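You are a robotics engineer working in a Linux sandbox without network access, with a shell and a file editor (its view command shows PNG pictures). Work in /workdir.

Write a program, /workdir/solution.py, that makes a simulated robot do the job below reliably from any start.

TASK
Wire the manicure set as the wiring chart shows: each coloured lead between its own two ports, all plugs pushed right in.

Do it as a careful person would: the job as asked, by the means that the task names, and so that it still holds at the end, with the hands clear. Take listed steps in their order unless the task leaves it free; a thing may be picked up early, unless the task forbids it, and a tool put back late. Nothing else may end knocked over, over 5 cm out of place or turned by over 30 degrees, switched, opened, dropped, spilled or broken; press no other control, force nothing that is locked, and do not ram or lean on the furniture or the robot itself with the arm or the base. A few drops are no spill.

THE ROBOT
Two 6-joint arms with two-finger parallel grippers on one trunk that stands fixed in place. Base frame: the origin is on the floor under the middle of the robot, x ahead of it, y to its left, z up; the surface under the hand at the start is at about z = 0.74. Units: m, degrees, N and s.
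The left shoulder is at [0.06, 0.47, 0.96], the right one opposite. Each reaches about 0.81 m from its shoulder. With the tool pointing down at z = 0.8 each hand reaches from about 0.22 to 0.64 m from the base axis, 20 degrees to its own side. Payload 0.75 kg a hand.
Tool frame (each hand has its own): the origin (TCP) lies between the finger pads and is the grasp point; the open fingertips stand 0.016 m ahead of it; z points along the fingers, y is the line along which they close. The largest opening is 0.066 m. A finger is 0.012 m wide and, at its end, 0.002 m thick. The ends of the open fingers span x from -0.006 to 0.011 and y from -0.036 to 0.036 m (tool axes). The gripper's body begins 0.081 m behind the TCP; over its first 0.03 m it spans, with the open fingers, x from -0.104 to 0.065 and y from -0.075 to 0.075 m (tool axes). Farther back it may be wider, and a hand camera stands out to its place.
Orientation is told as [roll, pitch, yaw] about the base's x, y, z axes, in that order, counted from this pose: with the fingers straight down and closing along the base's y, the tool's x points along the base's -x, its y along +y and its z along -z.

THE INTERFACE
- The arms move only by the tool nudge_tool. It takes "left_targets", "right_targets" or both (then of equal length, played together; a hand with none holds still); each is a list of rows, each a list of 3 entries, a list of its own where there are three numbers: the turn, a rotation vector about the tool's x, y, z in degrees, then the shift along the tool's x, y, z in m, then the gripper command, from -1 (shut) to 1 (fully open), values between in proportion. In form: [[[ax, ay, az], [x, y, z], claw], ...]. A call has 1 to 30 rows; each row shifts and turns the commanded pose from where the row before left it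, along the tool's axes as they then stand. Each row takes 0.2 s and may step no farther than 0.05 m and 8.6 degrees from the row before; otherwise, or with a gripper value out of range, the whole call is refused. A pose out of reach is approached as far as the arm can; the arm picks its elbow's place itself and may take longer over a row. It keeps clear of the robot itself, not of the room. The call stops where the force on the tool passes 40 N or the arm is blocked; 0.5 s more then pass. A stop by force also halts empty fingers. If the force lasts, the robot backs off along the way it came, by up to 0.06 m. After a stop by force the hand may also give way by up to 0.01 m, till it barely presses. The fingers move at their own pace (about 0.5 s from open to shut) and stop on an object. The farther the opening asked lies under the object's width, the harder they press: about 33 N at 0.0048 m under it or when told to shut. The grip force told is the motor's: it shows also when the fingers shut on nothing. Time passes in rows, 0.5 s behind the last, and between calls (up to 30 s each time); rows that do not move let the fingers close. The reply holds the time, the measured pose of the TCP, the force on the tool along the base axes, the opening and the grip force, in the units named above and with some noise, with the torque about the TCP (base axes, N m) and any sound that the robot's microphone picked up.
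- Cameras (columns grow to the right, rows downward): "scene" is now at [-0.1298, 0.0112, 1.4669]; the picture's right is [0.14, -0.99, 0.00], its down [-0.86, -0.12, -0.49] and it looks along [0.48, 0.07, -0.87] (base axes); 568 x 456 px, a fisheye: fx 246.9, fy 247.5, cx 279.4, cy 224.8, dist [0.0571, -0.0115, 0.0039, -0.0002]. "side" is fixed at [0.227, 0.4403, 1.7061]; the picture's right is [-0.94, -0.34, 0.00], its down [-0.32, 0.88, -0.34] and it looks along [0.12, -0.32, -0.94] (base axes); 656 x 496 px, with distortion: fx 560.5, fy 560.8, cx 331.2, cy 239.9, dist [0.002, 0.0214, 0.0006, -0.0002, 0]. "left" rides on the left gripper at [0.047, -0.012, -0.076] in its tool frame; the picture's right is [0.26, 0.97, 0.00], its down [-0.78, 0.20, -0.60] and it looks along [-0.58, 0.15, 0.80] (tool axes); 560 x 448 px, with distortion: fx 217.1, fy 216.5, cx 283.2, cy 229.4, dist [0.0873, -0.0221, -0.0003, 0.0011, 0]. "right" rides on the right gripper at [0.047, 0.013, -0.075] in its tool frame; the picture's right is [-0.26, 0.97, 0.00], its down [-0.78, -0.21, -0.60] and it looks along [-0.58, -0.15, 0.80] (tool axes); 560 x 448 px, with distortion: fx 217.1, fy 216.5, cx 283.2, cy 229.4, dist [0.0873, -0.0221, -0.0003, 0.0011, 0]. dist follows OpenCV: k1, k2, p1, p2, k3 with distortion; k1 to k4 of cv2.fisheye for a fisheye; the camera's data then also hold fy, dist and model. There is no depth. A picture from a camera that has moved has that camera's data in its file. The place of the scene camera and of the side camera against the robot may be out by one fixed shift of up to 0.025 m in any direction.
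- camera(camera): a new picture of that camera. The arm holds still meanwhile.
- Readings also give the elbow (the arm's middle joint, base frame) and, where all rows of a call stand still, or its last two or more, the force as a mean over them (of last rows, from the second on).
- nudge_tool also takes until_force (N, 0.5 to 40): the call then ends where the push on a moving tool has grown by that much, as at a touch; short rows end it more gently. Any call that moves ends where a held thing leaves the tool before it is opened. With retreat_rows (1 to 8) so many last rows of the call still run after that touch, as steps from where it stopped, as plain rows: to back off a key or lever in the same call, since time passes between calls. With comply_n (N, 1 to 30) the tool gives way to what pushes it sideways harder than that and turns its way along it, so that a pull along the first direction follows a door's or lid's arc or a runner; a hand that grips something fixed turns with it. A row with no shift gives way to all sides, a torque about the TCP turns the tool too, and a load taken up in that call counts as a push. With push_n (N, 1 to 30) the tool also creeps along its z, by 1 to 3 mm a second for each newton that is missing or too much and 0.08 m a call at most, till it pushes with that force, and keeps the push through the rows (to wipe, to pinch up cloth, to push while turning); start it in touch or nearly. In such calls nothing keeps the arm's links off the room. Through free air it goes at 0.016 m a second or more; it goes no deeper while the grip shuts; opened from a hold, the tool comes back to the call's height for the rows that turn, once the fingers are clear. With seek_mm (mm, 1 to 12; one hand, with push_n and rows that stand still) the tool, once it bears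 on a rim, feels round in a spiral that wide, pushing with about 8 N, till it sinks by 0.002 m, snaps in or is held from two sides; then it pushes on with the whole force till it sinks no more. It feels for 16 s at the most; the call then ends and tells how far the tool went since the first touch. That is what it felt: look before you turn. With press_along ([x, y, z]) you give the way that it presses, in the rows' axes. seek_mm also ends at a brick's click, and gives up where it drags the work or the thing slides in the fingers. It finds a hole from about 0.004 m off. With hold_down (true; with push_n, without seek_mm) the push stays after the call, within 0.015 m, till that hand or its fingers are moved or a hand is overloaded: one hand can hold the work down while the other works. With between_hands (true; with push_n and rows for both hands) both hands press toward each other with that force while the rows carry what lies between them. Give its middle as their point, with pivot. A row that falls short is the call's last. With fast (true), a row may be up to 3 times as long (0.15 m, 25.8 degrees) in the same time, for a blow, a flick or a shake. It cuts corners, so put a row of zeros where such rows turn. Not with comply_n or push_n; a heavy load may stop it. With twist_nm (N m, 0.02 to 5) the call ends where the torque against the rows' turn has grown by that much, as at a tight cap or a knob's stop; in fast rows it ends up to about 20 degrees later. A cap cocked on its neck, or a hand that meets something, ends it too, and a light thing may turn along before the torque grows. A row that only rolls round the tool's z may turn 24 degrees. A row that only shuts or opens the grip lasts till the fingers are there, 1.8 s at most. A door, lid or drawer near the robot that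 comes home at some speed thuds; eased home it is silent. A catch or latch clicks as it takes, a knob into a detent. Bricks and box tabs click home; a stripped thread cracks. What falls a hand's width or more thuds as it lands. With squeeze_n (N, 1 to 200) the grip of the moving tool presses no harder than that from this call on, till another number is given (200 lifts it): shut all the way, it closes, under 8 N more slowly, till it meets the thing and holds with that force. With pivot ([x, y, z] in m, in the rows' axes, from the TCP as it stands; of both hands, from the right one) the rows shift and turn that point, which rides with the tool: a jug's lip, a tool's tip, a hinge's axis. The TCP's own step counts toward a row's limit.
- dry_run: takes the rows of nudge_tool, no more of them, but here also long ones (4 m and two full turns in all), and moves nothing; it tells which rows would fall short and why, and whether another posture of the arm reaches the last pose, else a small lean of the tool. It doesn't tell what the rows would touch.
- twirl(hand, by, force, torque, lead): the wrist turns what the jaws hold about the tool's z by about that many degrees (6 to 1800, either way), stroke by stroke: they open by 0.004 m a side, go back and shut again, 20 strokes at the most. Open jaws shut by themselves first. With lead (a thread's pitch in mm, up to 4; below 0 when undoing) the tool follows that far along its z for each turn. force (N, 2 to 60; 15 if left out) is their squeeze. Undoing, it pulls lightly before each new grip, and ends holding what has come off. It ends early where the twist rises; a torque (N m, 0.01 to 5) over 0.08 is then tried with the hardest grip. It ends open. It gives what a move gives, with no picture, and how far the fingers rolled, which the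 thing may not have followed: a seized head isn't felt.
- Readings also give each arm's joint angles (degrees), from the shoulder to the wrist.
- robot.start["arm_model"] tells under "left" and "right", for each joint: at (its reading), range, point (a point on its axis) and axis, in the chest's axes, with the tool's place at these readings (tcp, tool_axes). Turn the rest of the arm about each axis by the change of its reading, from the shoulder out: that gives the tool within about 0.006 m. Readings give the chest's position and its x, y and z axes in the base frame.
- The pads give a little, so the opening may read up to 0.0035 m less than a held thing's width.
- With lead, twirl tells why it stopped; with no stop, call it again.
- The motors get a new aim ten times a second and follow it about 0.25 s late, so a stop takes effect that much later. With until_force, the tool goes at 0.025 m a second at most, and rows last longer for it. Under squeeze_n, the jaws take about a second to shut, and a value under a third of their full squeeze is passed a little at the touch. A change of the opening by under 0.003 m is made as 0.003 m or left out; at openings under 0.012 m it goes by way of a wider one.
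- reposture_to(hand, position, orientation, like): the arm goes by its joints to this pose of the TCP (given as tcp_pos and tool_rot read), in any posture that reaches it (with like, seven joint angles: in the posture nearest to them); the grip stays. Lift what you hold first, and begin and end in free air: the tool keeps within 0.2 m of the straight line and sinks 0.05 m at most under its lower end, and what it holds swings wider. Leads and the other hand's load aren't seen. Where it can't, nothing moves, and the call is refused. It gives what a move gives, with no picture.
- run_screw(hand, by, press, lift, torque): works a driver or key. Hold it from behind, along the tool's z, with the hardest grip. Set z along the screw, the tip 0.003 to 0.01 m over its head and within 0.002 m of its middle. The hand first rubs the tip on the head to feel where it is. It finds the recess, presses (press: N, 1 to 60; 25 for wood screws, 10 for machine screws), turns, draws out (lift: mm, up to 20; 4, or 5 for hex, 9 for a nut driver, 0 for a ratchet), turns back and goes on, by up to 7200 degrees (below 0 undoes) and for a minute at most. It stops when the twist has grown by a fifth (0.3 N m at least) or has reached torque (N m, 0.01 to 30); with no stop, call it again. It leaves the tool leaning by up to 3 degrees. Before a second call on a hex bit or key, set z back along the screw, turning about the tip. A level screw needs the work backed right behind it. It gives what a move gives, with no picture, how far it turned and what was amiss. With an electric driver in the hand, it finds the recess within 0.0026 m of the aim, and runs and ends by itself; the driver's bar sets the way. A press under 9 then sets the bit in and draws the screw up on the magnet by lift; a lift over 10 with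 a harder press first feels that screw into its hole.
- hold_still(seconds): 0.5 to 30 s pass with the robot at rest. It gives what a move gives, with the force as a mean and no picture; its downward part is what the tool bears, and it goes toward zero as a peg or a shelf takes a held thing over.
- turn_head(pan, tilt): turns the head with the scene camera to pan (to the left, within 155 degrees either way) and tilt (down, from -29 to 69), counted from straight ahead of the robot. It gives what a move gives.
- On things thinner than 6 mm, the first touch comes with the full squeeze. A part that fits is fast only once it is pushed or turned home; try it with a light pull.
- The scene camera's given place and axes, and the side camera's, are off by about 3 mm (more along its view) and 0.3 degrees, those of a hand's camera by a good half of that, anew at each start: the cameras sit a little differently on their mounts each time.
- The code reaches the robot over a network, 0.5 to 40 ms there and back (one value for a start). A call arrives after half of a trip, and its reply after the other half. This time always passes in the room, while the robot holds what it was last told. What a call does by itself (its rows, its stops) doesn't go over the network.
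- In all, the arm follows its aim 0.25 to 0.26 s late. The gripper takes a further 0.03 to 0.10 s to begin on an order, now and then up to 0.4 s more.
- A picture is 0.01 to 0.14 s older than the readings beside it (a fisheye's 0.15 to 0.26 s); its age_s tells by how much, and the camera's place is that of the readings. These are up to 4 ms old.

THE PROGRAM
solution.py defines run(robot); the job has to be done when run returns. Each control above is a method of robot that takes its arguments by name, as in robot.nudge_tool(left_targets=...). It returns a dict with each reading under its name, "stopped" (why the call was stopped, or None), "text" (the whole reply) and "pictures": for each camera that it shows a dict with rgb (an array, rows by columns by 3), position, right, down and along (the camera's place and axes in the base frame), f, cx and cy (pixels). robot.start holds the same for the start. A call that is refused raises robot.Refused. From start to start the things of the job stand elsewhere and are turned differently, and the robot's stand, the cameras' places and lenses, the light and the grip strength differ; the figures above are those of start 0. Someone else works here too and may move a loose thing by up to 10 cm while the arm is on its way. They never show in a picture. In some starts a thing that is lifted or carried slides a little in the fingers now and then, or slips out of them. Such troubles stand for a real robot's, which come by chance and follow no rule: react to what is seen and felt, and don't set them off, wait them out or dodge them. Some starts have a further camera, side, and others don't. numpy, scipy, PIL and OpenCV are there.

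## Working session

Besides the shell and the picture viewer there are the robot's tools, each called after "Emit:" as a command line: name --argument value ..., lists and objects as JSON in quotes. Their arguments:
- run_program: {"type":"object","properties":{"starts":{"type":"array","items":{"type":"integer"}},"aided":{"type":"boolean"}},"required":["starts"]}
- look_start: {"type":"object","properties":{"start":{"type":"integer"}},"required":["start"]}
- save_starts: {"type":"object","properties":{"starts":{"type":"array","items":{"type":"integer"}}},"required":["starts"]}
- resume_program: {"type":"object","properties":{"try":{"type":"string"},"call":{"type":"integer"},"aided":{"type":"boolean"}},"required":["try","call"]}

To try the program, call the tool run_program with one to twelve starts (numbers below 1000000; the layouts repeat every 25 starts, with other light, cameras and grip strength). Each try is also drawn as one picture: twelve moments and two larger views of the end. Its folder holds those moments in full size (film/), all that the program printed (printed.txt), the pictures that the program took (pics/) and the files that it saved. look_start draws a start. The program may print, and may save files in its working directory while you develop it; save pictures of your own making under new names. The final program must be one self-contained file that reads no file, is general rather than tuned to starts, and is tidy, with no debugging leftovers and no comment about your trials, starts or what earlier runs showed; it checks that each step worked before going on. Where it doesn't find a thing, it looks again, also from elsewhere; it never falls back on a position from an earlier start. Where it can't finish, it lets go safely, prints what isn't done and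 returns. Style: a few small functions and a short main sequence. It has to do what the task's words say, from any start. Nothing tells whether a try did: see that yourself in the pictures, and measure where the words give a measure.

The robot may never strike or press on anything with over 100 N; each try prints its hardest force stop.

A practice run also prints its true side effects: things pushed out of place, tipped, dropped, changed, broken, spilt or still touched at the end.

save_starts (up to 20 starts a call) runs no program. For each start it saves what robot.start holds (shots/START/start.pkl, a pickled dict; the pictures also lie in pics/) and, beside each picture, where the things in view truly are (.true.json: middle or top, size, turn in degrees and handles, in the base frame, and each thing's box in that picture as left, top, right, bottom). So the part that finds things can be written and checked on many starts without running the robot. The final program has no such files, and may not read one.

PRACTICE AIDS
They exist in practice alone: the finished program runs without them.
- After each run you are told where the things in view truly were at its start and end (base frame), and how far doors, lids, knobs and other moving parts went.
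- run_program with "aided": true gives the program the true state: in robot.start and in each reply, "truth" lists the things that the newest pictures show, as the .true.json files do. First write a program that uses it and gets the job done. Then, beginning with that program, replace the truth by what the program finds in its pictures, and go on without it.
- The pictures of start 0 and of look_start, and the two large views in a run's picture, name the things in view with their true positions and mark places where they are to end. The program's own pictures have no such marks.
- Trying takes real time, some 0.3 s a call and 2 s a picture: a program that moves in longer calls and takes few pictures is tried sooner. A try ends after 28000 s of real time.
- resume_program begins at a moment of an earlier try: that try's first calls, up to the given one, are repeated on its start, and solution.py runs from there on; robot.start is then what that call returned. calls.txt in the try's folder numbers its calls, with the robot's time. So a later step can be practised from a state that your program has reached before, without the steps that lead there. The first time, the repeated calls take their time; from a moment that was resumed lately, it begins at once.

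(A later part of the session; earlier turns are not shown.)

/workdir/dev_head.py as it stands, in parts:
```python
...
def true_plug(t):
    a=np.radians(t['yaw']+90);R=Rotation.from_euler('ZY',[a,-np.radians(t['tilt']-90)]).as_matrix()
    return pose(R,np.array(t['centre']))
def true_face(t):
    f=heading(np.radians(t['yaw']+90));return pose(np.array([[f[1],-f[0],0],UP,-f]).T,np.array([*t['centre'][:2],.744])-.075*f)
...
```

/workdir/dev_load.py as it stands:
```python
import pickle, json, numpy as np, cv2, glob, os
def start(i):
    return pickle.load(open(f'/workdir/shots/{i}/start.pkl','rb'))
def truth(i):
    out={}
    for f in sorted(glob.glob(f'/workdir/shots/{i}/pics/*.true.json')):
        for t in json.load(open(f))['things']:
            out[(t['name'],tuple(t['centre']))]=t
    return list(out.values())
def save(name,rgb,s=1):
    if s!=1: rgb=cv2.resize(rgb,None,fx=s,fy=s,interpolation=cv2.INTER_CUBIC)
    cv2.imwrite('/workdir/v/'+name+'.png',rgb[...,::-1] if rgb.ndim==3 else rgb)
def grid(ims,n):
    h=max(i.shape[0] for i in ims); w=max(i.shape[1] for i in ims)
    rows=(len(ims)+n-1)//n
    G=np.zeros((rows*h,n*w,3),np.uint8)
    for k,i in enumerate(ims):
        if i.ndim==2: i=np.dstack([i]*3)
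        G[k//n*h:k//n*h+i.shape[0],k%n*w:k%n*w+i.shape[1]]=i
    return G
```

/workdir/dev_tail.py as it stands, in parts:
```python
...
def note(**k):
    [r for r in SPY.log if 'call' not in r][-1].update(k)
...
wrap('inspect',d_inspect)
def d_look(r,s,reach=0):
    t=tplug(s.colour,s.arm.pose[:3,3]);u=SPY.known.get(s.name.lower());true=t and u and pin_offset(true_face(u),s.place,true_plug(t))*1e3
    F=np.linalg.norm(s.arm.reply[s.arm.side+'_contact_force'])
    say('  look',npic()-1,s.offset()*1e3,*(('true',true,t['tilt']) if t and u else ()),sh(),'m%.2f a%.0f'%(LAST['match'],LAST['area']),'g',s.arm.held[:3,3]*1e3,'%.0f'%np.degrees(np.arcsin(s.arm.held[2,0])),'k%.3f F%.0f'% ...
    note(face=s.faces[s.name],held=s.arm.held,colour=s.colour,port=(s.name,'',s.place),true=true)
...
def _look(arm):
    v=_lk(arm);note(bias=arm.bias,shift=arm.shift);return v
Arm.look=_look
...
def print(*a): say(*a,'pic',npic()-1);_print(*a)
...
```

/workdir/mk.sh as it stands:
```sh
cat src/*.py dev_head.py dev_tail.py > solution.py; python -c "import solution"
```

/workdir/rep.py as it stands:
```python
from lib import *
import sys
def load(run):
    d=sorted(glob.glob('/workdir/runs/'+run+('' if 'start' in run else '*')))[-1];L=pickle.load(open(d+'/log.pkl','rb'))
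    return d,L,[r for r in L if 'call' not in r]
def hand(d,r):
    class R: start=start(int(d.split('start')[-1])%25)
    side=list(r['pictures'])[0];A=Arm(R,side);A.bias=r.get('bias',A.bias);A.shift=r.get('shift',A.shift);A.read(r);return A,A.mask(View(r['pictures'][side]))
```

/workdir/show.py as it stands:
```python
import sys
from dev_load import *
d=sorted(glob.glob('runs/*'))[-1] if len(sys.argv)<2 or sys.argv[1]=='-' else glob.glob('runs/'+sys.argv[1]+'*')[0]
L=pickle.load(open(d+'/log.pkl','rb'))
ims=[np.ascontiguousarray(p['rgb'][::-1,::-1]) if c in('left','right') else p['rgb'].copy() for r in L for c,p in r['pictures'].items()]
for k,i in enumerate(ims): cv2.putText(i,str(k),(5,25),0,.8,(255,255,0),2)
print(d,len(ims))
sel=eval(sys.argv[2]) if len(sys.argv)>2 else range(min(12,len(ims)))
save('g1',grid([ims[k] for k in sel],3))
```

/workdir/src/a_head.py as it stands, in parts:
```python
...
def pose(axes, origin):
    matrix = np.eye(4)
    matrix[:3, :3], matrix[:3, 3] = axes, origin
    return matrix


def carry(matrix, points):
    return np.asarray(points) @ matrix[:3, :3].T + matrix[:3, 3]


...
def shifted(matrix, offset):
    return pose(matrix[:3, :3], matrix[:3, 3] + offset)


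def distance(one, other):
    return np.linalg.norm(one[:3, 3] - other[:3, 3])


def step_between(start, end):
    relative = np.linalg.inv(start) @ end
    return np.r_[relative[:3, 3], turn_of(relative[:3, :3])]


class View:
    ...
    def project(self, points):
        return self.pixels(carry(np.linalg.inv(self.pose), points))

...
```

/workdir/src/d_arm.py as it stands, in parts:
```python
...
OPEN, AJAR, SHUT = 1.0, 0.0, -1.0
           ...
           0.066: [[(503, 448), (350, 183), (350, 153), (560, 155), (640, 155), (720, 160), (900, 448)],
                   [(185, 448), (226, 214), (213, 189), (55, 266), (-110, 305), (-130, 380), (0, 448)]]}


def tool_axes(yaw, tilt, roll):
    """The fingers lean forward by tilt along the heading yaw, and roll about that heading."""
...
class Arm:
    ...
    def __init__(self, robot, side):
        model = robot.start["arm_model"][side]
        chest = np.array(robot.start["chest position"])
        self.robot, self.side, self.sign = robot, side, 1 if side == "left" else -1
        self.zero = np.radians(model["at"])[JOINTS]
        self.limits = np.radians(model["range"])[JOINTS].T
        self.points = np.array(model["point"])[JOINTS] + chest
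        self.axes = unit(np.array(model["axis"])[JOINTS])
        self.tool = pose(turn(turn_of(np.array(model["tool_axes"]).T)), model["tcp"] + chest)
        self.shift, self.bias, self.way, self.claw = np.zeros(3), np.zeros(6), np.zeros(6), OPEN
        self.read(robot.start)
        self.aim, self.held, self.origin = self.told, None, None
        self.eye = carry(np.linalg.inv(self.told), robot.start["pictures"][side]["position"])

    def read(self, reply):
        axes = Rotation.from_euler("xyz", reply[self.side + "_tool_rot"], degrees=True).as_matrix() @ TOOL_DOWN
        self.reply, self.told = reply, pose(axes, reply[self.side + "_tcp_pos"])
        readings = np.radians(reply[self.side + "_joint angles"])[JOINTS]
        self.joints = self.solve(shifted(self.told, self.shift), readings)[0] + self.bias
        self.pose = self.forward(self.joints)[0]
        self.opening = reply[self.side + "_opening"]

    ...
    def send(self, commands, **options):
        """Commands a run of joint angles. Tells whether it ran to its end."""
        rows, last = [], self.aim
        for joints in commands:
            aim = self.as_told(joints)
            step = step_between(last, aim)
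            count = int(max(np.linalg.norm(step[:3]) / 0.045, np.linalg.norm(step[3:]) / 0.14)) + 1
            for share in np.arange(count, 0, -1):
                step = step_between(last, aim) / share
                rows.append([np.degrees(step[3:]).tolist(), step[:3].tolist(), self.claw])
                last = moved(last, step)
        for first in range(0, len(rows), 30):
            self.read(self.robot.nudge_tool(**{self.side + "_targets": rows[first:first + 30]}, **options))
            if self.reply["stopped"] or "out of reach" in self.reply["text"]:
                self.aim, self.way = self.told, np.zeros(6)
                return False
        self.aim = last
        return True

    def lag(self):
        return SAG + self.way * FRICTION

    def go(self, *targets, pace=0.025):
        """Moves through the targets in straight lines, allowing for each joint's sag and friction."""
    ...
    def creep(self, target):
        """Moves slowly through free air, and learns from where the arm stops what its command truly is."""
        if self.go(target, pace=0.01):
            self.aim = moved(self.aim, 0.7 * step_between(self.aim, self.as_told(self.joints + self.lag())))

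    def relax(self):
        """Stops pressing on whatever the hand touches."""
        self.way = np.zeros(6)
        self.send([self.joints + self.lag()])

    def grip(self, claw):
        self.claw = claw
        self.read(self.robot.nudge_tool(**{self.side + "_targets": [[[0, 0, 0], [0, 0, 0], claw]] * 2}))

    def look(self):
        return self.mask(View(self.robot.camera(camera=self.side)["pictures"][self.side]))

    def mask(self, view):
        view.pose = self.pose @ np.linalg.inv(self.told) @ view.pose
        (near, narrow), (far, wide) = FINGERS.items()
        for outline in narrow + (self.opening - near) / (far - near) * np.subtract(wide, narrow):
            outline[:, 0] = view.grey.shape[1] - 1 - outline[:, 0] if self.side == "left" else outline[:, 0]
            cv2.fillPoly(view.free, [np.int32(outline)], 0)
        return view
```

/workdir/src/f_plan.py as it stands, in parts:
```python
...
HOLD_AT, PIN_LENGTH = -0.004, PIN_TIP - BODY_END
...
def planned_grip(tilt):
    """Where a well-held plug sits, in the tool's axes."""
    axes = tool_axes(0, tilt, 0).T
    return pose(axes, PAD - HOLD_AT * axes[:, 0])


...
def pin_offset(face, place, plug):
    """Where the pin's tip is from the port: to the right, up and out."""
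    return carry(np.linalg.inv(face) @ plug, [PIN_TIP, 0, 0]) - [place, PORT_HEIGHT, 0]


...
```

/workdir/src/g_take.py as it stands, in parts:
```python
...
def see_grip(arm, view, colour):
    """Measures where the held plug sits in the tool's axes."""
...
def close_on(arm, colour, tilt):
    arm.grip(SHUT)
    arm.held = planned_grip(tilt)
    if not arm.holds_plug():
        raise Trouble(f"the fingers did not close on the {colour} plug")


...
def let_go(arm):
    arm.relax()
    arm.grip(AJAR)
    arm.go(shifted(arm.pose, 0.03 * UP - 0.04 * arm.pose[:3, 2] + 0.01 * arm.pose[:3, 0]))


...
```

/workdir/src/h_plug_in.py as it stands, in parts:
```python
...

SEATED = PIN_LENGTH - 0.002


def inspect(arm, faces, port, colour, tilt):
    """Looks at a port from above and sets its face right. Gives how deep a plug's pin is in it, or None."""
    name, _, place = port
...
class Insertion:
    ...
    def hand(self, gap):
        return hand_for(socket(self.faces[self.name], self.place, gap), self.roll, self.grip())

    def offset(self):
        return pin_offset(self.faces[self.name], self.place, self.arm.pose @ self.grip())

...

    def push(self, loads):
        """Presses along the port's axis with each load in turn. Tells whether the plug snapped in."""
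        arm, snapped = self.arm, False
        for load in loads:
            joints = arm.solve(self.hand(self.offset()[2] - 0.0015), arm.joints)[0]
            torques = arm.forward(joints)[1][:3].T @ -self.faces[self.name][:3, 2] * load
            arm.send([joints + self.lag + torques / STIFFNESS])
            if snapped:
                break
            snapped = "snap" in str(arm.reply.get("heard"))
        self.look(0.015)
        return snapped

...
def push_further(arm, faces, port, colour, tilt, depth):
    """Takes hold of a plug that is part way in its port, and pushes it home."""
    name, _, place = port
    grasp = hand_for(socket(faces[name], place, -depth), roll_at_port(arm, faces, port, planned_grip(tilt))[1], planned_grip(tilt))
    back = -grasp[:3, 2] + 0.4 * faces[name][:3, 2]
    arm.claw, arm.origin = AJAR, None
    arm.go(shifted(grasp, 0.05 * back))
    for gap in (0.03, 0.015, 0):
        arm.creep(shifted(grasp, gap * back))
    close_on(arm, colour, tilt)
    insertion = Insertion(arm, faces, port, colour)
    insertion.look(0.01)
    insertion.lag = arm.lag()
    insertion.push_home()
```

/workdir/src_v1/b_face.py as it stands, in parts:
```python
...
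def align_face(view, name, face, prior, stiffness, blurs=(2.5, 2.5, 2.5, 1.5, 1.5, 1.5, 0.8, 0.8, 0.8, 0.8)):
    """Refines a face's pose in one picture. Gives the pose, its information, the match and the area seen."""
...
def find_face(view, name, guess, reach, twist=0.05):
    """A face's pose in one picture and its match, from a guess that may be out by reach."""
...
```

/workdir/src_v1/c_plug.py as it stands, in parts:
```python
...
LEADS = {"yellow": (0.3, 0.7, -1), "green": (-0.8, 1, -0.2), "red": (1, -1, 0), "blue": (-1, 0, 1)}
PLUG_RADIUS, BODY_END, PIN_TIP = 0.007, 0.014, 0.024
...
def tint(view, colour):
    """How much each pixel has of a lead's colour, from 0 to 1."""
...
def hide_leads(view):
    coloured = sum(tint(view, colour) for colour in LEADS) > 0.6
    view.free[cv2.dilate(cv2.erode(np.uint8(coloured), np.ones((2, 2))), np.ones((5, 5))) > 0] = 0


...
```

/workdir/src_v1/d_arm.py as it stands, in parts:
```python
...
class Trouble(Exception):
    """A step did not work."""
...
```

View /workdir/v/g1.png

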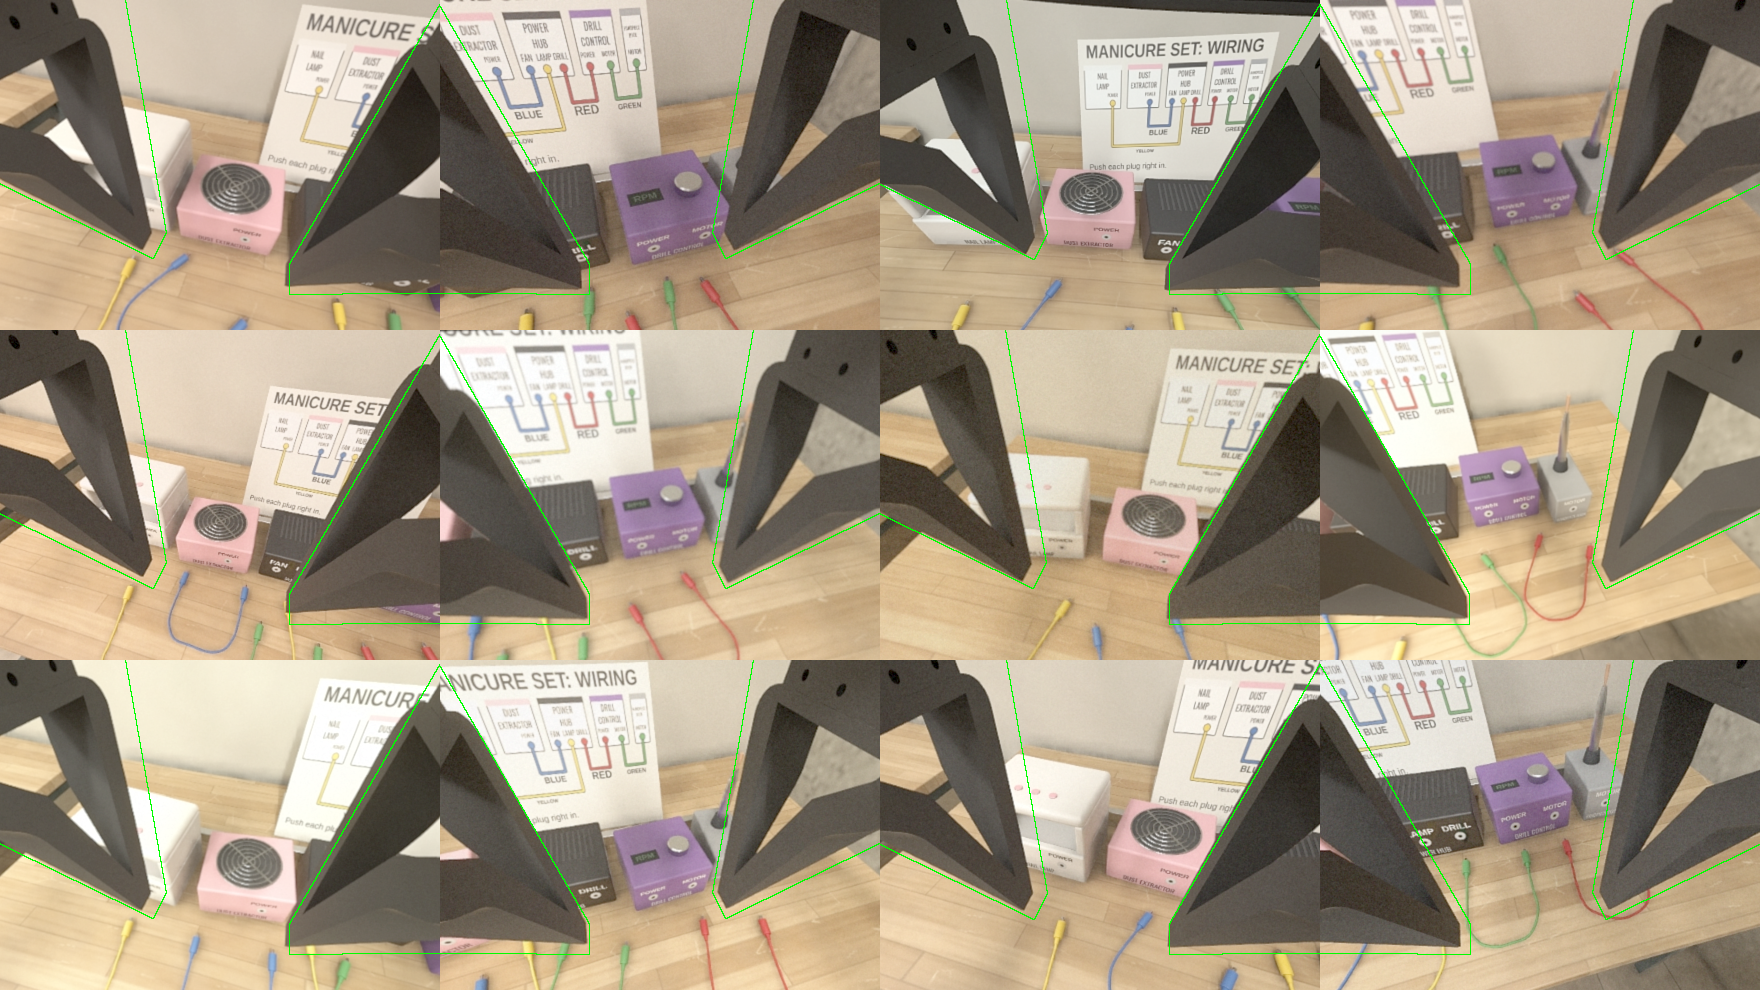

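```bash
cd /workdir; python3 - <<'EOF'
s=open('src/d_arm.py').read()
s=s.replace('''            outline[:, 0] = view.grey.shape[1] - 1 - outline[:, 0] if self.side == "left" else outline[:, 0]
            cv2.fillPoly(view.free, [np.int32(outline)], 0)
''','''            outline[:, 0] = view.centre[0] - self.sign * (outline[:, 0] - view.centre[0]) + FINGER_PIXELS * self.held[1, 3]
            cv2.fillPoly(view.free, [np.int32(outline)], 0)
''')
s=s.replace("self.aim, self.held, self.origin = self.told, None, None","self.aim, self.held, self.origin = self.told, np.eye(4), None")
s=s.replace('''(0, 448)]]}
''','''(0, 448)]]}
# A held plug shows how far the camera sits to one side; the fingers move by this many pixels for each metre of that.
FINGER_PIXELS = 3300
''')
a=s.index("    def relax(self)");b=s.index("    def look(self)")
s=s[:a]+'''    def grip(self, claw):
        """Stops pressing on whatever the hand touches, and moves the fingers."""
        self.claw, self.way = claw, np.zeros(6)
        if not self.send([self.joints + self.lag()] * 3):
            self.send([self.joints] * 2)

'''+s[b:]
s=s.replace("rows.append([np.degrees(step[3:]).tolist(), step[:3].tolist(), self.claw])","rows.append([np.degrees(step[3:]).round(5).tolist(), step[:3].round(7).tolist(), self.claw])")
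open('src/d_arm.py','w').write(s)

s=open('src/c_plug.py').read()
s=s.replace('''    coloured = sum(tint(view, colour) for colour in LEADS) > 0.6
    view.free[cv2.dilate(cv2.erode(np.uint8(coloured), np.ones((2, 2))), np.ones((5, 5))) > 0] = 0
''','''    """Masks the leads in a picture, but not their dim reflections."""
    bright = view.rgb.max(-1)
    for coloured in (tint(view, colour) > 0.6 for colour in LEADS):
        if coloured.any():
            coloured &= bright > 0.45 * np.median(bright[coloured])
            view.free[cv2.dilate(cv2.erode(np.uint8(coloured), np.ones((2, 2))), np.ones((5, 5))) > 0] = 0
''')
open('src/c_plug.py','w').write(s)

s=open('src/g_take.py').read()
s=s.replace("    arm.relax()\n","")
s=s.replace("    arm.held = planned_grip(tilt)\n","    arm.held = shifted(planned_grip(tilt), [0, arm.held[1, 3], 0])\n")
open('src/g_take.py','w').write(s)

s=open('src/h_plug_in.py').read()
a=s.index("    def look(self");b=s.index("    def push(self")
s=s[:a]+'''    def look(self, prior, spread, reach):
        """Measures the plug in the fingers and the face afresh. Tells whether the face was made out."""
        view = self.arm.look()
        see_grip(self.arm, view, self.colour)
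        hide_leads(view)
        corners = [(x, y * r, z * r) for x, r in ((0, 0.007), (BODY_END, 0.007), (PIN_TIP, 0.003)) for y in (-1, 1) for z in (-1, 1)]
        cv2.fillConvexPoly(view.free, cv2.convexHull(np.int32(view.project(carry(self.arm.pose @ self.arm.held, corners)))), 0)
        face, _, match, _ = align_face(view, self.name, self.faces[self.name], prior, np.diag(1 / np.square(spread)))
        if match < 0.7:
            face, match, _ = find_face(view, self.name, self.faces[self.name], reach, 0.0)
            match -= 0.1
        if match > 0.7:
            self.faces[self.name] = face
        return match > 0.7

    def line_up(self, gaps):
        """Brings the pin up to the port. Tells whether it stands true."""
        self.arm.go(self.hand(gaps[0] + 0.014))
        anchor, seen = self.faces[self.name], False
        for gap in gaps:
            if gap < 0.015 and not seen:
                raise Trouble(f"the {self.name.lower()} is not where it was")
            self.arm.creep(self.hand(gap))
            seen |= self.look(anchor, STANDING, np.clip(gap / 2, 0.005, 0.02))
            anchor = anchor if distance(anchor, self.faces[self.name]) < 0.005 else self.faces[self.name]
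        return np.linalg.norm(self.offset()[:2]) < 0.002

'''+s[b:]
s=s.replace("        self.look(0.015)\n","        self.look(self.faces[self.name], SLIDING, 0.015)\n")
s=s.replace("    insertion.look(0.01)\n","    insertion.look(faces[name], STANDING, 0.01)\n")
s=s.replace("SEATED = PIN_LENGTH - 0.002\n","""SEATED = PIN_LENGTH - 0.002
# How far a face may seem to move from one look to the next, while it stands and while it is pushed.
STANDING = [0.0007, 0.0007, 0.0007, 0.004, 0.004, 0.004]
SLIDING = [0.001, 0.0003, 0.004, 0.002, 0.01, 0.002]
""")
open('src/h_plug_in.py','w').write(s)
s=open('dev_tail.py').read()
s=s.replace("def d_look(r,s,reach=0)","def d_look(r,s,*a)").replace("note(bias=arm.bias,shift=arm.shift)","note(bias=arm.bias,shift=arm.shift,held0=arm.held)")
open('dev_tail.py','w').write(s)
s=open('rep.py').read()
s=s.replace("A.read(r);","A.held=r.get('held0',A.held);A.read(r);")
open('rep.py','w').write(s)
EOF
cat > t19.py <<'EOF'
from rep import *
ims=[]
for run,k0,ks,c in(('018_start0',19,(20,23,25),'yellow'),('018_start9',None,None,'yellow')):
  d,L,P=load(run);name='POWER HUB'
  if not k0: k0=[k for k,r in enumerate(P) if 'held' in r][0];ks=(k0+1,k0+4,k0+6)
  face=anchor=P[12]['face'] if k0<18 else P[16]['face']
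  for k in range(ks[0],ks[-1]+1):
    P[k]['held0']=P[k0]['held'];A,v=hand(d,P[k]);A.claw=SHUT;see_grip(A,v,c);hide_leads(v)
    corners = [(x, y * r, z * r) for x, r in ((0, 0.007), (BODY_END, 0.007), (PIN_TIP, 0.003)) for y in (-1, 1) for z in (-1, 1)]
    cv2.fillConvexPoly(v.free, cv2.convexHull(np.int32(v.project(carry(A.pose @ A.held, corners)))), 0)
    f,_,m,a=align_face(v,name,face,anchor,np.diag(1/np.square(STANDING)))
    t=min([t for t in P[k]['truth'] if t['name']==c+' plug'],key=lambda t:np.linalg.norm(t['centre']-A.pose[:3,3]));u=[t for t in P[k]['truth'] if t['name']==name.lower()][0]
    print(k,'%.2f %.0f'%(m,a*1e4),step_between(anchor,f)[:3]*1e3,A.held[:3,3]*1e3,(pin_offset(f,0,A.pose@A.held)-pin_offset(true_face(u),0,true_plug(t)))*1e3)
    if m>.7: face=f
    im=v.rgb.copy();im[v.free==0]=im[v.free==0]//2+[0,60,0]
    if k in ks: ims.append(cv2.resize(im[::-1,::-1][110:290,200:380],None,fx=2.5,fy=2.5,interpolation=cv2.INTER_CUBIC))
save('g1',grid(ims,3))
EOF
sh mk.sh; python3 t19.py
```

```text
20 0.93 14 [-0.84  0.36 -0.05] [-0.49  0.86 11.82] [-0.75 -0.89 -1.11]
21 0.94 11 [-1.14  0.14 -0.19] [-0.4   1.4  11.74] [-0.82 -0.98 -1.2 ]
22 0.94 9 [-0.63  0.27 -0.15] [-0.23  0.82 11.6 ] [-0.29 -0.5  -0.98]
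23 0.94 7 [-0.66  0.26 -0.31] [-0.47  0.8  12.  ] [-0.6  -0.36 -0.95]
24 0.93 6 [-0.89  0.18 -0.35] [-0.19  0.99 11.82] [-0.87  0.05 -0.96]
25 0.92 5 [-0.95  0.47 -0.13] [-0.02  1.18 11.51] [-0.48 -0.23 -0.77]
16 0.96 14 [-1.69  0.27  0.11] [ 1.04 -0.06 14.63] [ 0.94 -0.35 -1.09]
17 0.96 11 [-1.48  0.03  0.32] [ 1.02 -0.11 14.84] [ 0.95 -1.   -1.68]
18 0.97 9 [-1.41 -0.2   0.25] [ 1.16  0.02 14.86] [ 1.54  0.09 -0.94]
19 0.96 9 [-1.36 -0.11  0.42] [ 1.09 -0.2  14.61] [ 0.74 -0.35 -0.88]
20 0.90 10 [-1.54 -0.08  0.48] [ 1.18  0.1  14.62] [ 0.49 -1.22 -1.65]
21 0.87 12 [-1.22 -0.01  0.26] [ 1.39 -0.04 14.6 ] [ 1.14 -0.25 -1.81]
```

View /workdir/v/g1.png

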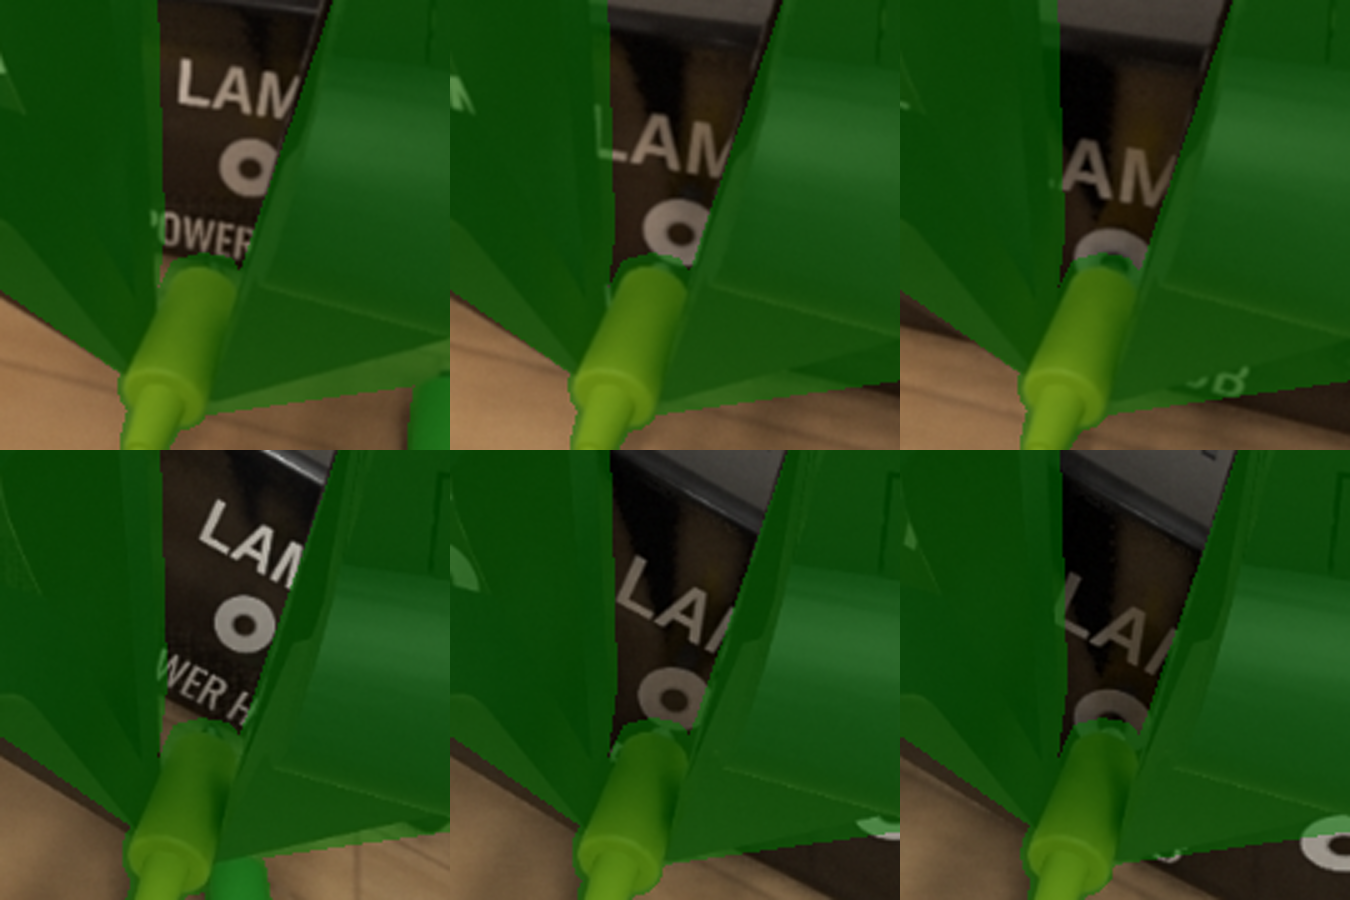

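Emit:
run_program --starts '[9,0]' --aided true

```text
start 9: the program ran to its end; ended at 400 s after 418 calls; force stops 3, the hardest at 44 N; side effects: none; picture: runs/019_start9/film.png
truly, at the start (base frame, m): yellow lead middle [0.263, 0.284, 0.733]; yellow plug middle [0.385, 0.457, 0.747], turned -87.0 degrees; yellow plug middle [0.4, 0.122, 0.747], turned -88.0 degrees; blue lead middle [0.324, 0.305, 0.743]; blue plug middle [0.436, 0.325, 0.747], turned -118.0 degrees; blue plug middle [0.371, 0.201, 0.747], turned -118.0 degrees; green lead middle [0.363, -0.04, 0.743]; green plug middle [0.441, 0.042, 0.747], turned -72.0 degrees; green plug middle [0.474, -0.062, 0.747], turned -72.0 degrees; red lead middle [0.308, -0.273, 0.743]; red plug middle [0.367, -0.176, 0.747], turned -60.0 degrees; red plug middle [0.421, -0.272, 0.747], turned -60.0 degrees; drill control middle [0.605, -0.135, 0.79], turned -90.0 degrees; power hub middle [0.586, 0.073, 0.783], turned -89.0 degrees; dust extractor middle [0.605, 0.275, 0.784], turned -90.0 degrees; handpiece dock middle [0.598, -0.27, 0.848], turned -87.0 degrees
truly, at the end (base frame, m): yellow lead middle [0.379, 0.247, 0.754]; yellow plug middle [0.499, 0.073, 0.78], turned -91.0 degrees; blue lead middle [0.418, 0.188, 0.763]; blue plug middle [0.516, 0.239, 0.78], turned -90.0 degrees; blue plug middle [0.499, 0.133, 0.78], turned -89.0 degrees; green lead middle [0.419, -0.219, 0.759]; green plug middle [0.517, -0.175, 0.78], turned -90.0 degrees; green plug middle [0.515, -0.275, 0.78], turned -87.0 degrees; red lead middle [0.411, -0.047, 0.761]; red plug middle [0.499, 0.012, 0.78], turned -89.0 degrees; red plug middle [0.516, -0.095, 0.779], turned -89.0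 degrees; nail lamp middle [0.598, 0.489, 0.816], turned -85.0 degrees; dust extractor middle [0.606, 0.275, 0.784], turned -90.0 degrees; handpiece dock middle [0.604, -0.27, 0.848], turned -87.0 degrees
All plugs are in.
cpu 86 tries 8

start 0: the program ran to its end; ended at 429 s after 465 calls; force stops 5, the hardest at 40 N; side effects: none; picture: runs/019_start0/film.png
truly, at the start (base frame, m): yellow lead middle [0.272, 0.302, 0.742]; yellow plug middle [0.393, 0.478, 0.747], turned -87.0 degrees; yellow plug middle [0.41, 0.139, 0.747], turned -87.0 degrees; blue lead middle [0.311, 0.393, 0.743]; blue plug middle [0.425, 0.401, 0.747], turned -124.0 degrees; blue plug middle [0.348, 0.285, 0.747], turned -124.0 degrees; green lead middle [0.311, 0.019, 0.743]; green plug middle [0.417, 0.061, 0.747], turned -97.0 degrees; green plug middle [0.402, -0.048, 0.747], turned -97.0 degrees; red lead middle [0.284, -0.07, 0.744]; red plug middle [0.371, 0.008, 0.747], turned -75.0 degrees; red plug middle [0.389, -0.104, 0.747], turned -75.0 degrees; drill control middle [0.534, -0.078, 0.79], turned -89.0 degrees; power hub middle [0.545, 0.121, 0.783], turned -90.0 degrees; dust extractor middle [0.554, 0.336, 0.784], turned -89.0 degrees; handpiece dock middle [0.53, -0.226, 0.848], turned -86.0 degrees
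truly, at the end (base frame, m): yellow lead middle [0.343, 0.297, 0.753]; yellow plug middle [0.467, 0.485, 0.78], turned -90.0 degrees; yellow plug middle [0.458, 0.105, 0.78], turned -84.0 degrees; blue lead middle [0.37, 0.231, 0.763]; blue plug middle [0.466, 0.3, 0.78], turned -89.0 degrees; green lead middle [0.367, -0.204, 0.761]; green plug middle [0.463, -0.155, 0.781], turned -76.0 degrees; green plug middle [0.465, -0.227, 0.78], turned -88.0 degrees; red lead middle [0.415, -0.188, 0.763]; red plug middle [0.392, -0.081, 0.747], turned -22.0 degrees; red plug middle [0.428, -0.112, 0.747], turned 12.0 degrees; nail lamp middle [0.556, 0.535, 0.816], turned -90.0 degrees; dust extractor middle [0.555, 0.336, 0.784], turned -89.0 degrees; handpiece dock middle [0.554, -0.223, 0.848], turned -88.0 degrees
Trouble: the handpiece dock is not where it seemed to be
All plugs are in.
cpu 81 tries 8
```

```bash
cd /workdir; cat > brief.py <<'EOF'
import sys,re,glob
# compact log: keeps the last look of each line-up and the looks after pushes
for d in sys.argv[1:]:
    L=open(glob.glob('/workdir/runs/'+d)[0]+'/dev.txt').read().split('\n');print('==',d)
    for i,l in enumerate(L):
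        if l.startswith('  look') and L[i+1].startswith('  look'): continue
        if l.startswith('  lined True') or (l.startswith(' sight') and not L[i+1].startswith((' took','Trouble','   !'))): continue
        if l.startswith('  push'): continue
        print(re.sub(r"\(\w+ hand\): the force on the tool.*","F",l))
EOF
python3 brief.py 019_start0
```

```text
== 019_start0
chart ['yellow', 'blue', 'blue', 'yellow', 'red', 'red', 'green', 'green']
cal left True [-0.0 0.1 -0.4 2.3 -2.2 -1.7] [7.0 16.7 0.9]
cal right True [-0.0 0.2 -0.0 -0.5 -0.9 0.8] [13.7 1.3 1.1]
PORT 3 yellow attempt 0 call 26 pic 11
 inspect 12 l POWER m0.96 a38 depth None s0.00
 sight 14 l [424.0 150.9 747.3] yaw 2 pitch -1 moved [-0.5 -0.4 1.7] s0.76
 took 15 left tilt 18 0.0124 [-0.1 1.3 -0.4] [-0.5 0.2] s0.45
  look 21 [-0.6 -0.7 2.8] true [0.0 0.0 4.0] 90 s0.43 m0.93 a6 g [-1.3 1.1 12.7] 18 k1.000 F16 r-0 e86 w45
  look 22 [-0.4 -0.7 -4.3] true [0.0 -0.3 -3.0] 87 s0.43 m0.93 a6 g [-1.3 1.1 12.7] 20 k1.000 F24 r-0 e84 w45
   ! 63 ['heard: snap']
  look 23 [-0.1 0.3 -10.1] true [-0.4 0.0 -10.0] 90 s0.45 m0.88 a13 g [-1.2 0.9 12.7] 19 k0.989 F34 r-0 e85 w43
  home True [-0.1 0.0 -10.4] k0.993
 inspect 24 l POWER m0.94 a33 depth 9.9 s0.76
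PORT 2 blue attempt 0 call 70 pic 25
 inspect 26 l POWER m0.94 a22 depth None s0.00
 sight 28 l [363.5 296.9 746.7] yaw -35 pitch 0 moved [0.2 0.1 0.7] s0.79
 took 29 left tilt 12 0.0126 [-0.3 0.9 2.0] [-0.2 0.5] s0.54
  look 35 [0.7 -0.4 2.6] true [1.0 0.4 4.0] 91 s0.55 m0.93 a13 g [-1.3 0.6 9.5] 13 k1.000 F15 r-0 e94 w42
  look 36 [-0.1 -1.0 -4.1] true [0.0 -0.4 -3.0] 89 s0.53 m0.92 a12 g [-1.1 1.3 9.2] 14 k1.000 F22 r-0 e93 w43
   ! 106 ['heard: snap']
  look 37 [0.2 -0.3 -9.7] true [-0.4 0.4 -10.0] 91 s0.53 m0.89 a11 g [-1.1 0.8 9.4] 15 k0.987 F29 r-0 e92 w42
  home True [0.2 -0.0 -9.4] k0.984
 inspect 38 l POWER m0.93 a16 depth 9.5 s0.79
PORT 1 blue attempt 0 call 113 pic 39
 inspect 40 l DUST  m0.94 a29 depth None s0.00
 sight 42 l [429.0 400.5 747.8] yaw 31 pitch 0 moved [-0.4 0.3 1.5] s0.69
 took 43 left tilt 18 0.0124 [0.1 1.3 0.3] [0.5 -0.9] s0.55
  look 49 [-0.4 -0.5 1.5] true [-1.7 -1.6 0.6] 91 s0.57 m0.92 a12 g [-1.2 1.1 11.5] 19 k1.000 F11 r10 e110 w35
  look 50 [-0.1 0.3 -3.1] true [-0.7 0.4 -3.4] 91 s0.57 m0.92 a12 g [-1.3 0.7 11.7] 19 k1.000 F19 r10 e109 w36
   ! 150 ['heard: snap']
  look 51 [-0.1 0.1 -10.7] true [-0.6 0.0 -9.4] 90 s0.57 m0.92 a13 g [-1.2 1.0 11.9] 18 k1.004 F38 r10 e107 w37
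  home True [-0.1 0.1 -10.7] k1.005
 inspect 52 l DUST  m0.85 a23 depth 10.6 s0.74
PORT 0 yellow attempt 0 call 157 pic 53
 inspect 54 l NAIL  m0.94 a24 depth None s0.00
 sight 56 l [411.2 491.4 747.7] yaw 2 pitch -0 moved [-0.7 0.4 1.7] s0.77
 took 57 left tilt 12 0.0124 [-0.1 0.9 0.1] [0.4 -0.6] s0.47
  look 63 [-0.4 -0.2 2.7] true [0.0 -0.6 3.0] 91 s0.50 m0.86 a9 g [-1.2 0.9 11.6] 12 k1.000 F12 r10 e118 w31
  look 64 [-0.1 0.1 -3.1] true [0.0 0.0 -3.0] 90 s0.49 m0.83 a10 g [-1.2 1.3 11.4] 12 k1.000 F20 r10 e116 w32
   ! 194 ['heard: snap']
   ! 195 ['stopped in row 1 F
  look 65 [-0.2 0.0 -10.0] true [0.0 0.0 -10.0] 90 s0.47 m0.92 a11 g [-1.2 0.9 11.6] 12 k1.001 F6 r10 e114 w33
  home True [-0.2 0.1 -10.0] k1.000
 inspect 66 l NAIL  m0.92 a20 depth 10.0 s0.78
PORT 4 red attempt 0 call 201 pic 67
 inspect 68 l POWER m0.98 a13 depth None s0.00
 sight 70 l [383.8 21.5 746.0] yaw 15 pitch -0 moved [-0.2 -0.2 1.5] s0.64
 took 71 left tilt 18 0.0124 [0.8 1.6 -1.5] [-1.2 0.1] s0.57
  look 77 [0.6 -0.2 3.1] true [0.0 1.0 5.0] 90 s0.57 m0.95 a6 g [-0.3 0.9 12.2] 18 k1.000 F14 r-20 e88 w25
  look 78 [0.2 -1.0 -4.7] true [-0.4 0.2 -3.0] 88 s0.57 m0.78 a7 g [-0.1 1.1 12.3] 20 k1.000 F26 r-20 e87 w26
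  look 79 [4.0 0.1 -12.9] true [-0.4 0.2 -5.9] 88 s0.57 m0.40 a11 g [0.1 0.9 12.2] 23 k0.985 F18 r-20 e85 w25
  home False [3.9 0.7 -12.0] k0.976
  look 83 [1.2 0.6 4.4] true [2.0 -2.6 -0.8] 91 s0.56 m0.80 a7 g [-0.2 0.7 12.3] 22 k0.940 F17 r-20 e87 w23
  look 84 [2.2 -0.3 4.4] true [2.4 -3.6 -0.8] 91 s0.56 m0.83 a7 g [-0.3 1.3 12.1] 22 k0.940 F24 r-20 e87 w23
  home False [2.1 0.3 5.3] k0.931
  look 88 [0.7 1.0 3.3] true [0.9 0.4 2.2] 91 s0.56 m0.83 a7 g [-0.3 0.8 12.3] 22 k0.984 F16 r-20 e88 w22
  look 89 [-0.1 0.6 -1.9] true [1.1 0.4 -2.8] 91 s0.57 m0.67 a7 g [0.2 0.9 12.0] 22 k0.984 F22 r-20 e87 w23
   ! 273 ['heard: snap']
  look 90 [-0.0 -0.4 -11.2] true [0.3 0.4 -9.8] 91 s0.56 m0.79 a9 g [0.3 0.7 12.4] 22 k0.993 F23 r-20 e85 w24
  home True [-0.1 -0.0 -10.6] k0.986
 inspect 91 l POWER m0.95 a19 depth 9.5 s0.78
PORT 5 red attempt 0 call 279 pic 92
 inspect 93 r DRILL m0.95 a25 depth None s0.00
 sight 95 r [405.5 -99.0 747.0] yaw -29 pitch -0 moved [-0.2 0.8 1.5] s0.78
 took 96 right tilt 18 0.0124 [0.2 -0.4 1.0] [-1.4 -0.9] s0.53
  look 102 [-0.8 0.6 2.9] true [-0.2 1.6 5.3] 89 s0.53 m0.85 a7 g [-1.8 -0.1 11.9] 16 k1.000 F17 r10 e80 w40
  look 103 [0.2 -1.1 -4.7] true [0.9 -0.3 -2.6] 87 s0.53 m0.74 a9 g [-1.7 0.0 12.3] 19 k1.000 F27 r10 e79 w41
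  look 104 [0.2 0.1 -6.2] true [0.2 0.6 -6.0] 89 s0.53 m0.81 a11 g [-0.8 0.0 11.6] 21 k0.984 F26 r10 e79 w39
  look 105 [-0.1 -0.1 -6.9] true [-0.0 -0.3 -5.8] 87 s0.53 m0.87 a13 g [-0.6 0.1 12.5] 24 k0.985 F29 r10 e76 w39
   ! 323 ['heard: snap']
  look 106 [0.3 -0.2 -10.5] true [-0.4 -0.4 -9.8] 89 s0.49 m0.87 a13 g [-0.3 0.4 12.3] 25 k0.983 F39 r10 e75 w40
  home True [0.3 0.0 -10.2] k0.979
 inspect 107 r DRILL m0.92 a13 depth 10.4 s0.77
PORT 7 green attempt 0 call 330 pic 108
 inspect 109 r HANDP m0.92 a22 depth None s0.00
 sight 111 r [417.6 -49.6 746.1] yaw -7 pitch -0 moved [1.6 -0.7 -0.8] s0.62
 took 112 right tilt 18 0.0124 [-2.6 -0.0 2.6] [1.0 -0.4] s0.28
   ! 345 ['heard: pop', 'stopped in row 9 F
  look 114 [-8.4 0.3 35.1] true [-8.9 0.2 33.8] 88 s0.45 m0.93 a10 g [-0.2 0.3 10.0] 19 k1.000 F9 r0 e119 w27
   ! 351 ['heard: pop']
  look 118 [0.9 -4.7 -3.5] true [0.4 0.6 2.6] 89 s0.28 m0.94 a5 g [-5.2 0.6 15.3] 22 k1.000 F14 r0 e113 w28
  lined False
  look 122 [0.2 -1.4 0.8] true [-0.6 -0.6 2.5] 91 s0.35 m0.88 a5 g [-1.4 0.5 11.5] 19 k1.000 F13 r0 e115 w26
  look 123 [0.5 -1.9 -7.4] true [0.0 -0.3 -3.4] 87 s0.29 m0.89 a4 g [-3.2 0.3 14.9] 18 k1.000 F17 r0 e112 w29
  look 124 [0.3 3.5 -24.6] true [0.6 3.5 -3.2] 84 s0.31 m0.34 a9 g [-3.6 0.2 16.3] 20 k0.972 F22 r0 e108 w30
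   ! 381 ['stopped in row 1 F
  look 125 [0.2 0.1 -35.1] true [-0.3 3.1 -4.3] 83 s0.30 m0.32 a9 g [-3.0 -0.1 16.6] 21 k1.020 F3 r0 e107 w32
   ! 384 ['heard: snap']
   ! 385 ['stopped in row 1 F
  look 126 [-0.1 0.7 -35.8] true [-0.5 1.5 -8.4] 84 s0.33 m0.21 a10 g [-0.8 0.3 13.7] 22 k1.021 F4 r0 e107 w31
  home True [-0.0 -0.0 -36.9] k1.031
 inspect 127 r HANDP m0.89 a14 depth 8.5 s0.49
PORT 6 green attempt 0 call 391 pic 128
 inspect 129 r DRILL m0.95 a22 depth None s0.00
 sight 131 r [394.5 -15.7 746.7] yaw 58 pitch -1 moved [-0.3 -0.6 1.5] s0.76
 took 132 right tilt 18 0.0124 [-0.7 1.8 3.8] [-3.8 0.7] s0.44
  look 138 [0.6 -0.2 4.0] true [1.8 0.6 5.9] 89 s0.47 m0.93 a19 g [-0.9 0.4 9.3] 14 k1.000 F14 r20 e104 w30
  look 139 [-0.3 -0.4 -4.9] true [0.7 -0.3 -2.9] 87 s0.45 m0.93 a22 g [-0.9 0.4 10.2] 15 k1.000 F24 r20 e102 w31
   ! 429 ['stopped in row 1 F
  look 140 [-0.3 -0.1 -6.3] true [-0.2 -0.3 -5.3] 87 s0.42 m0.92 a23 g [-1.1 0.7 9.8] 17 k0.994 F4 r20 e101 w31
  look 141 [-0.4 -0.0 -8.9] true [0.4 0.2 -7.3] 88 s0.41 m0.93 a23 g [-0.7 0.2 10.1] 18 k0.992 F32 r20 e101 w28
   ! 435 ['heard: snap']
  look 142 [-0.6 -0.0 -10.1] true [0.8 0.2 -9.2] 88 s0.41 m0.93 a23 g [-0.2 0.4 10.0] 19 k0.991 F40 r20 e101 w27
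  home True [-0.6 0.1 -10.0] k0.989
 inspect 143 r DRILL m0.93 a16 depth 10.8 s0.77
 inspect 145 l NAIL  m0.91 a20 depth 10.0 s0.76
 inspect 146 l DUST  m0.86 a21 depth 10.7 s0.74
 inspect 147 l POWER m0.93 a30 depth 9.3 s0.78
 inspect 148 l POWER m0.94 a32 depth 9.8 s0.74
 inspect 149 l POWER m0.96 a23 depth None s0.00
 inspect 150 r DRILL m0.95 a19 depth None s0.00
 inspect 151 r DRILL m0.93 a16 depth 10.7 s0.77
Trouble: the handpiece dock is not where it seemed to be pic 153
All plugs are in. pic 153
```

```bash
cd /workdir; python3 show.py 019_start0 "[107,109,110,111,112,113,124,127,152]"
```

```text
runs/019_start0 154
```

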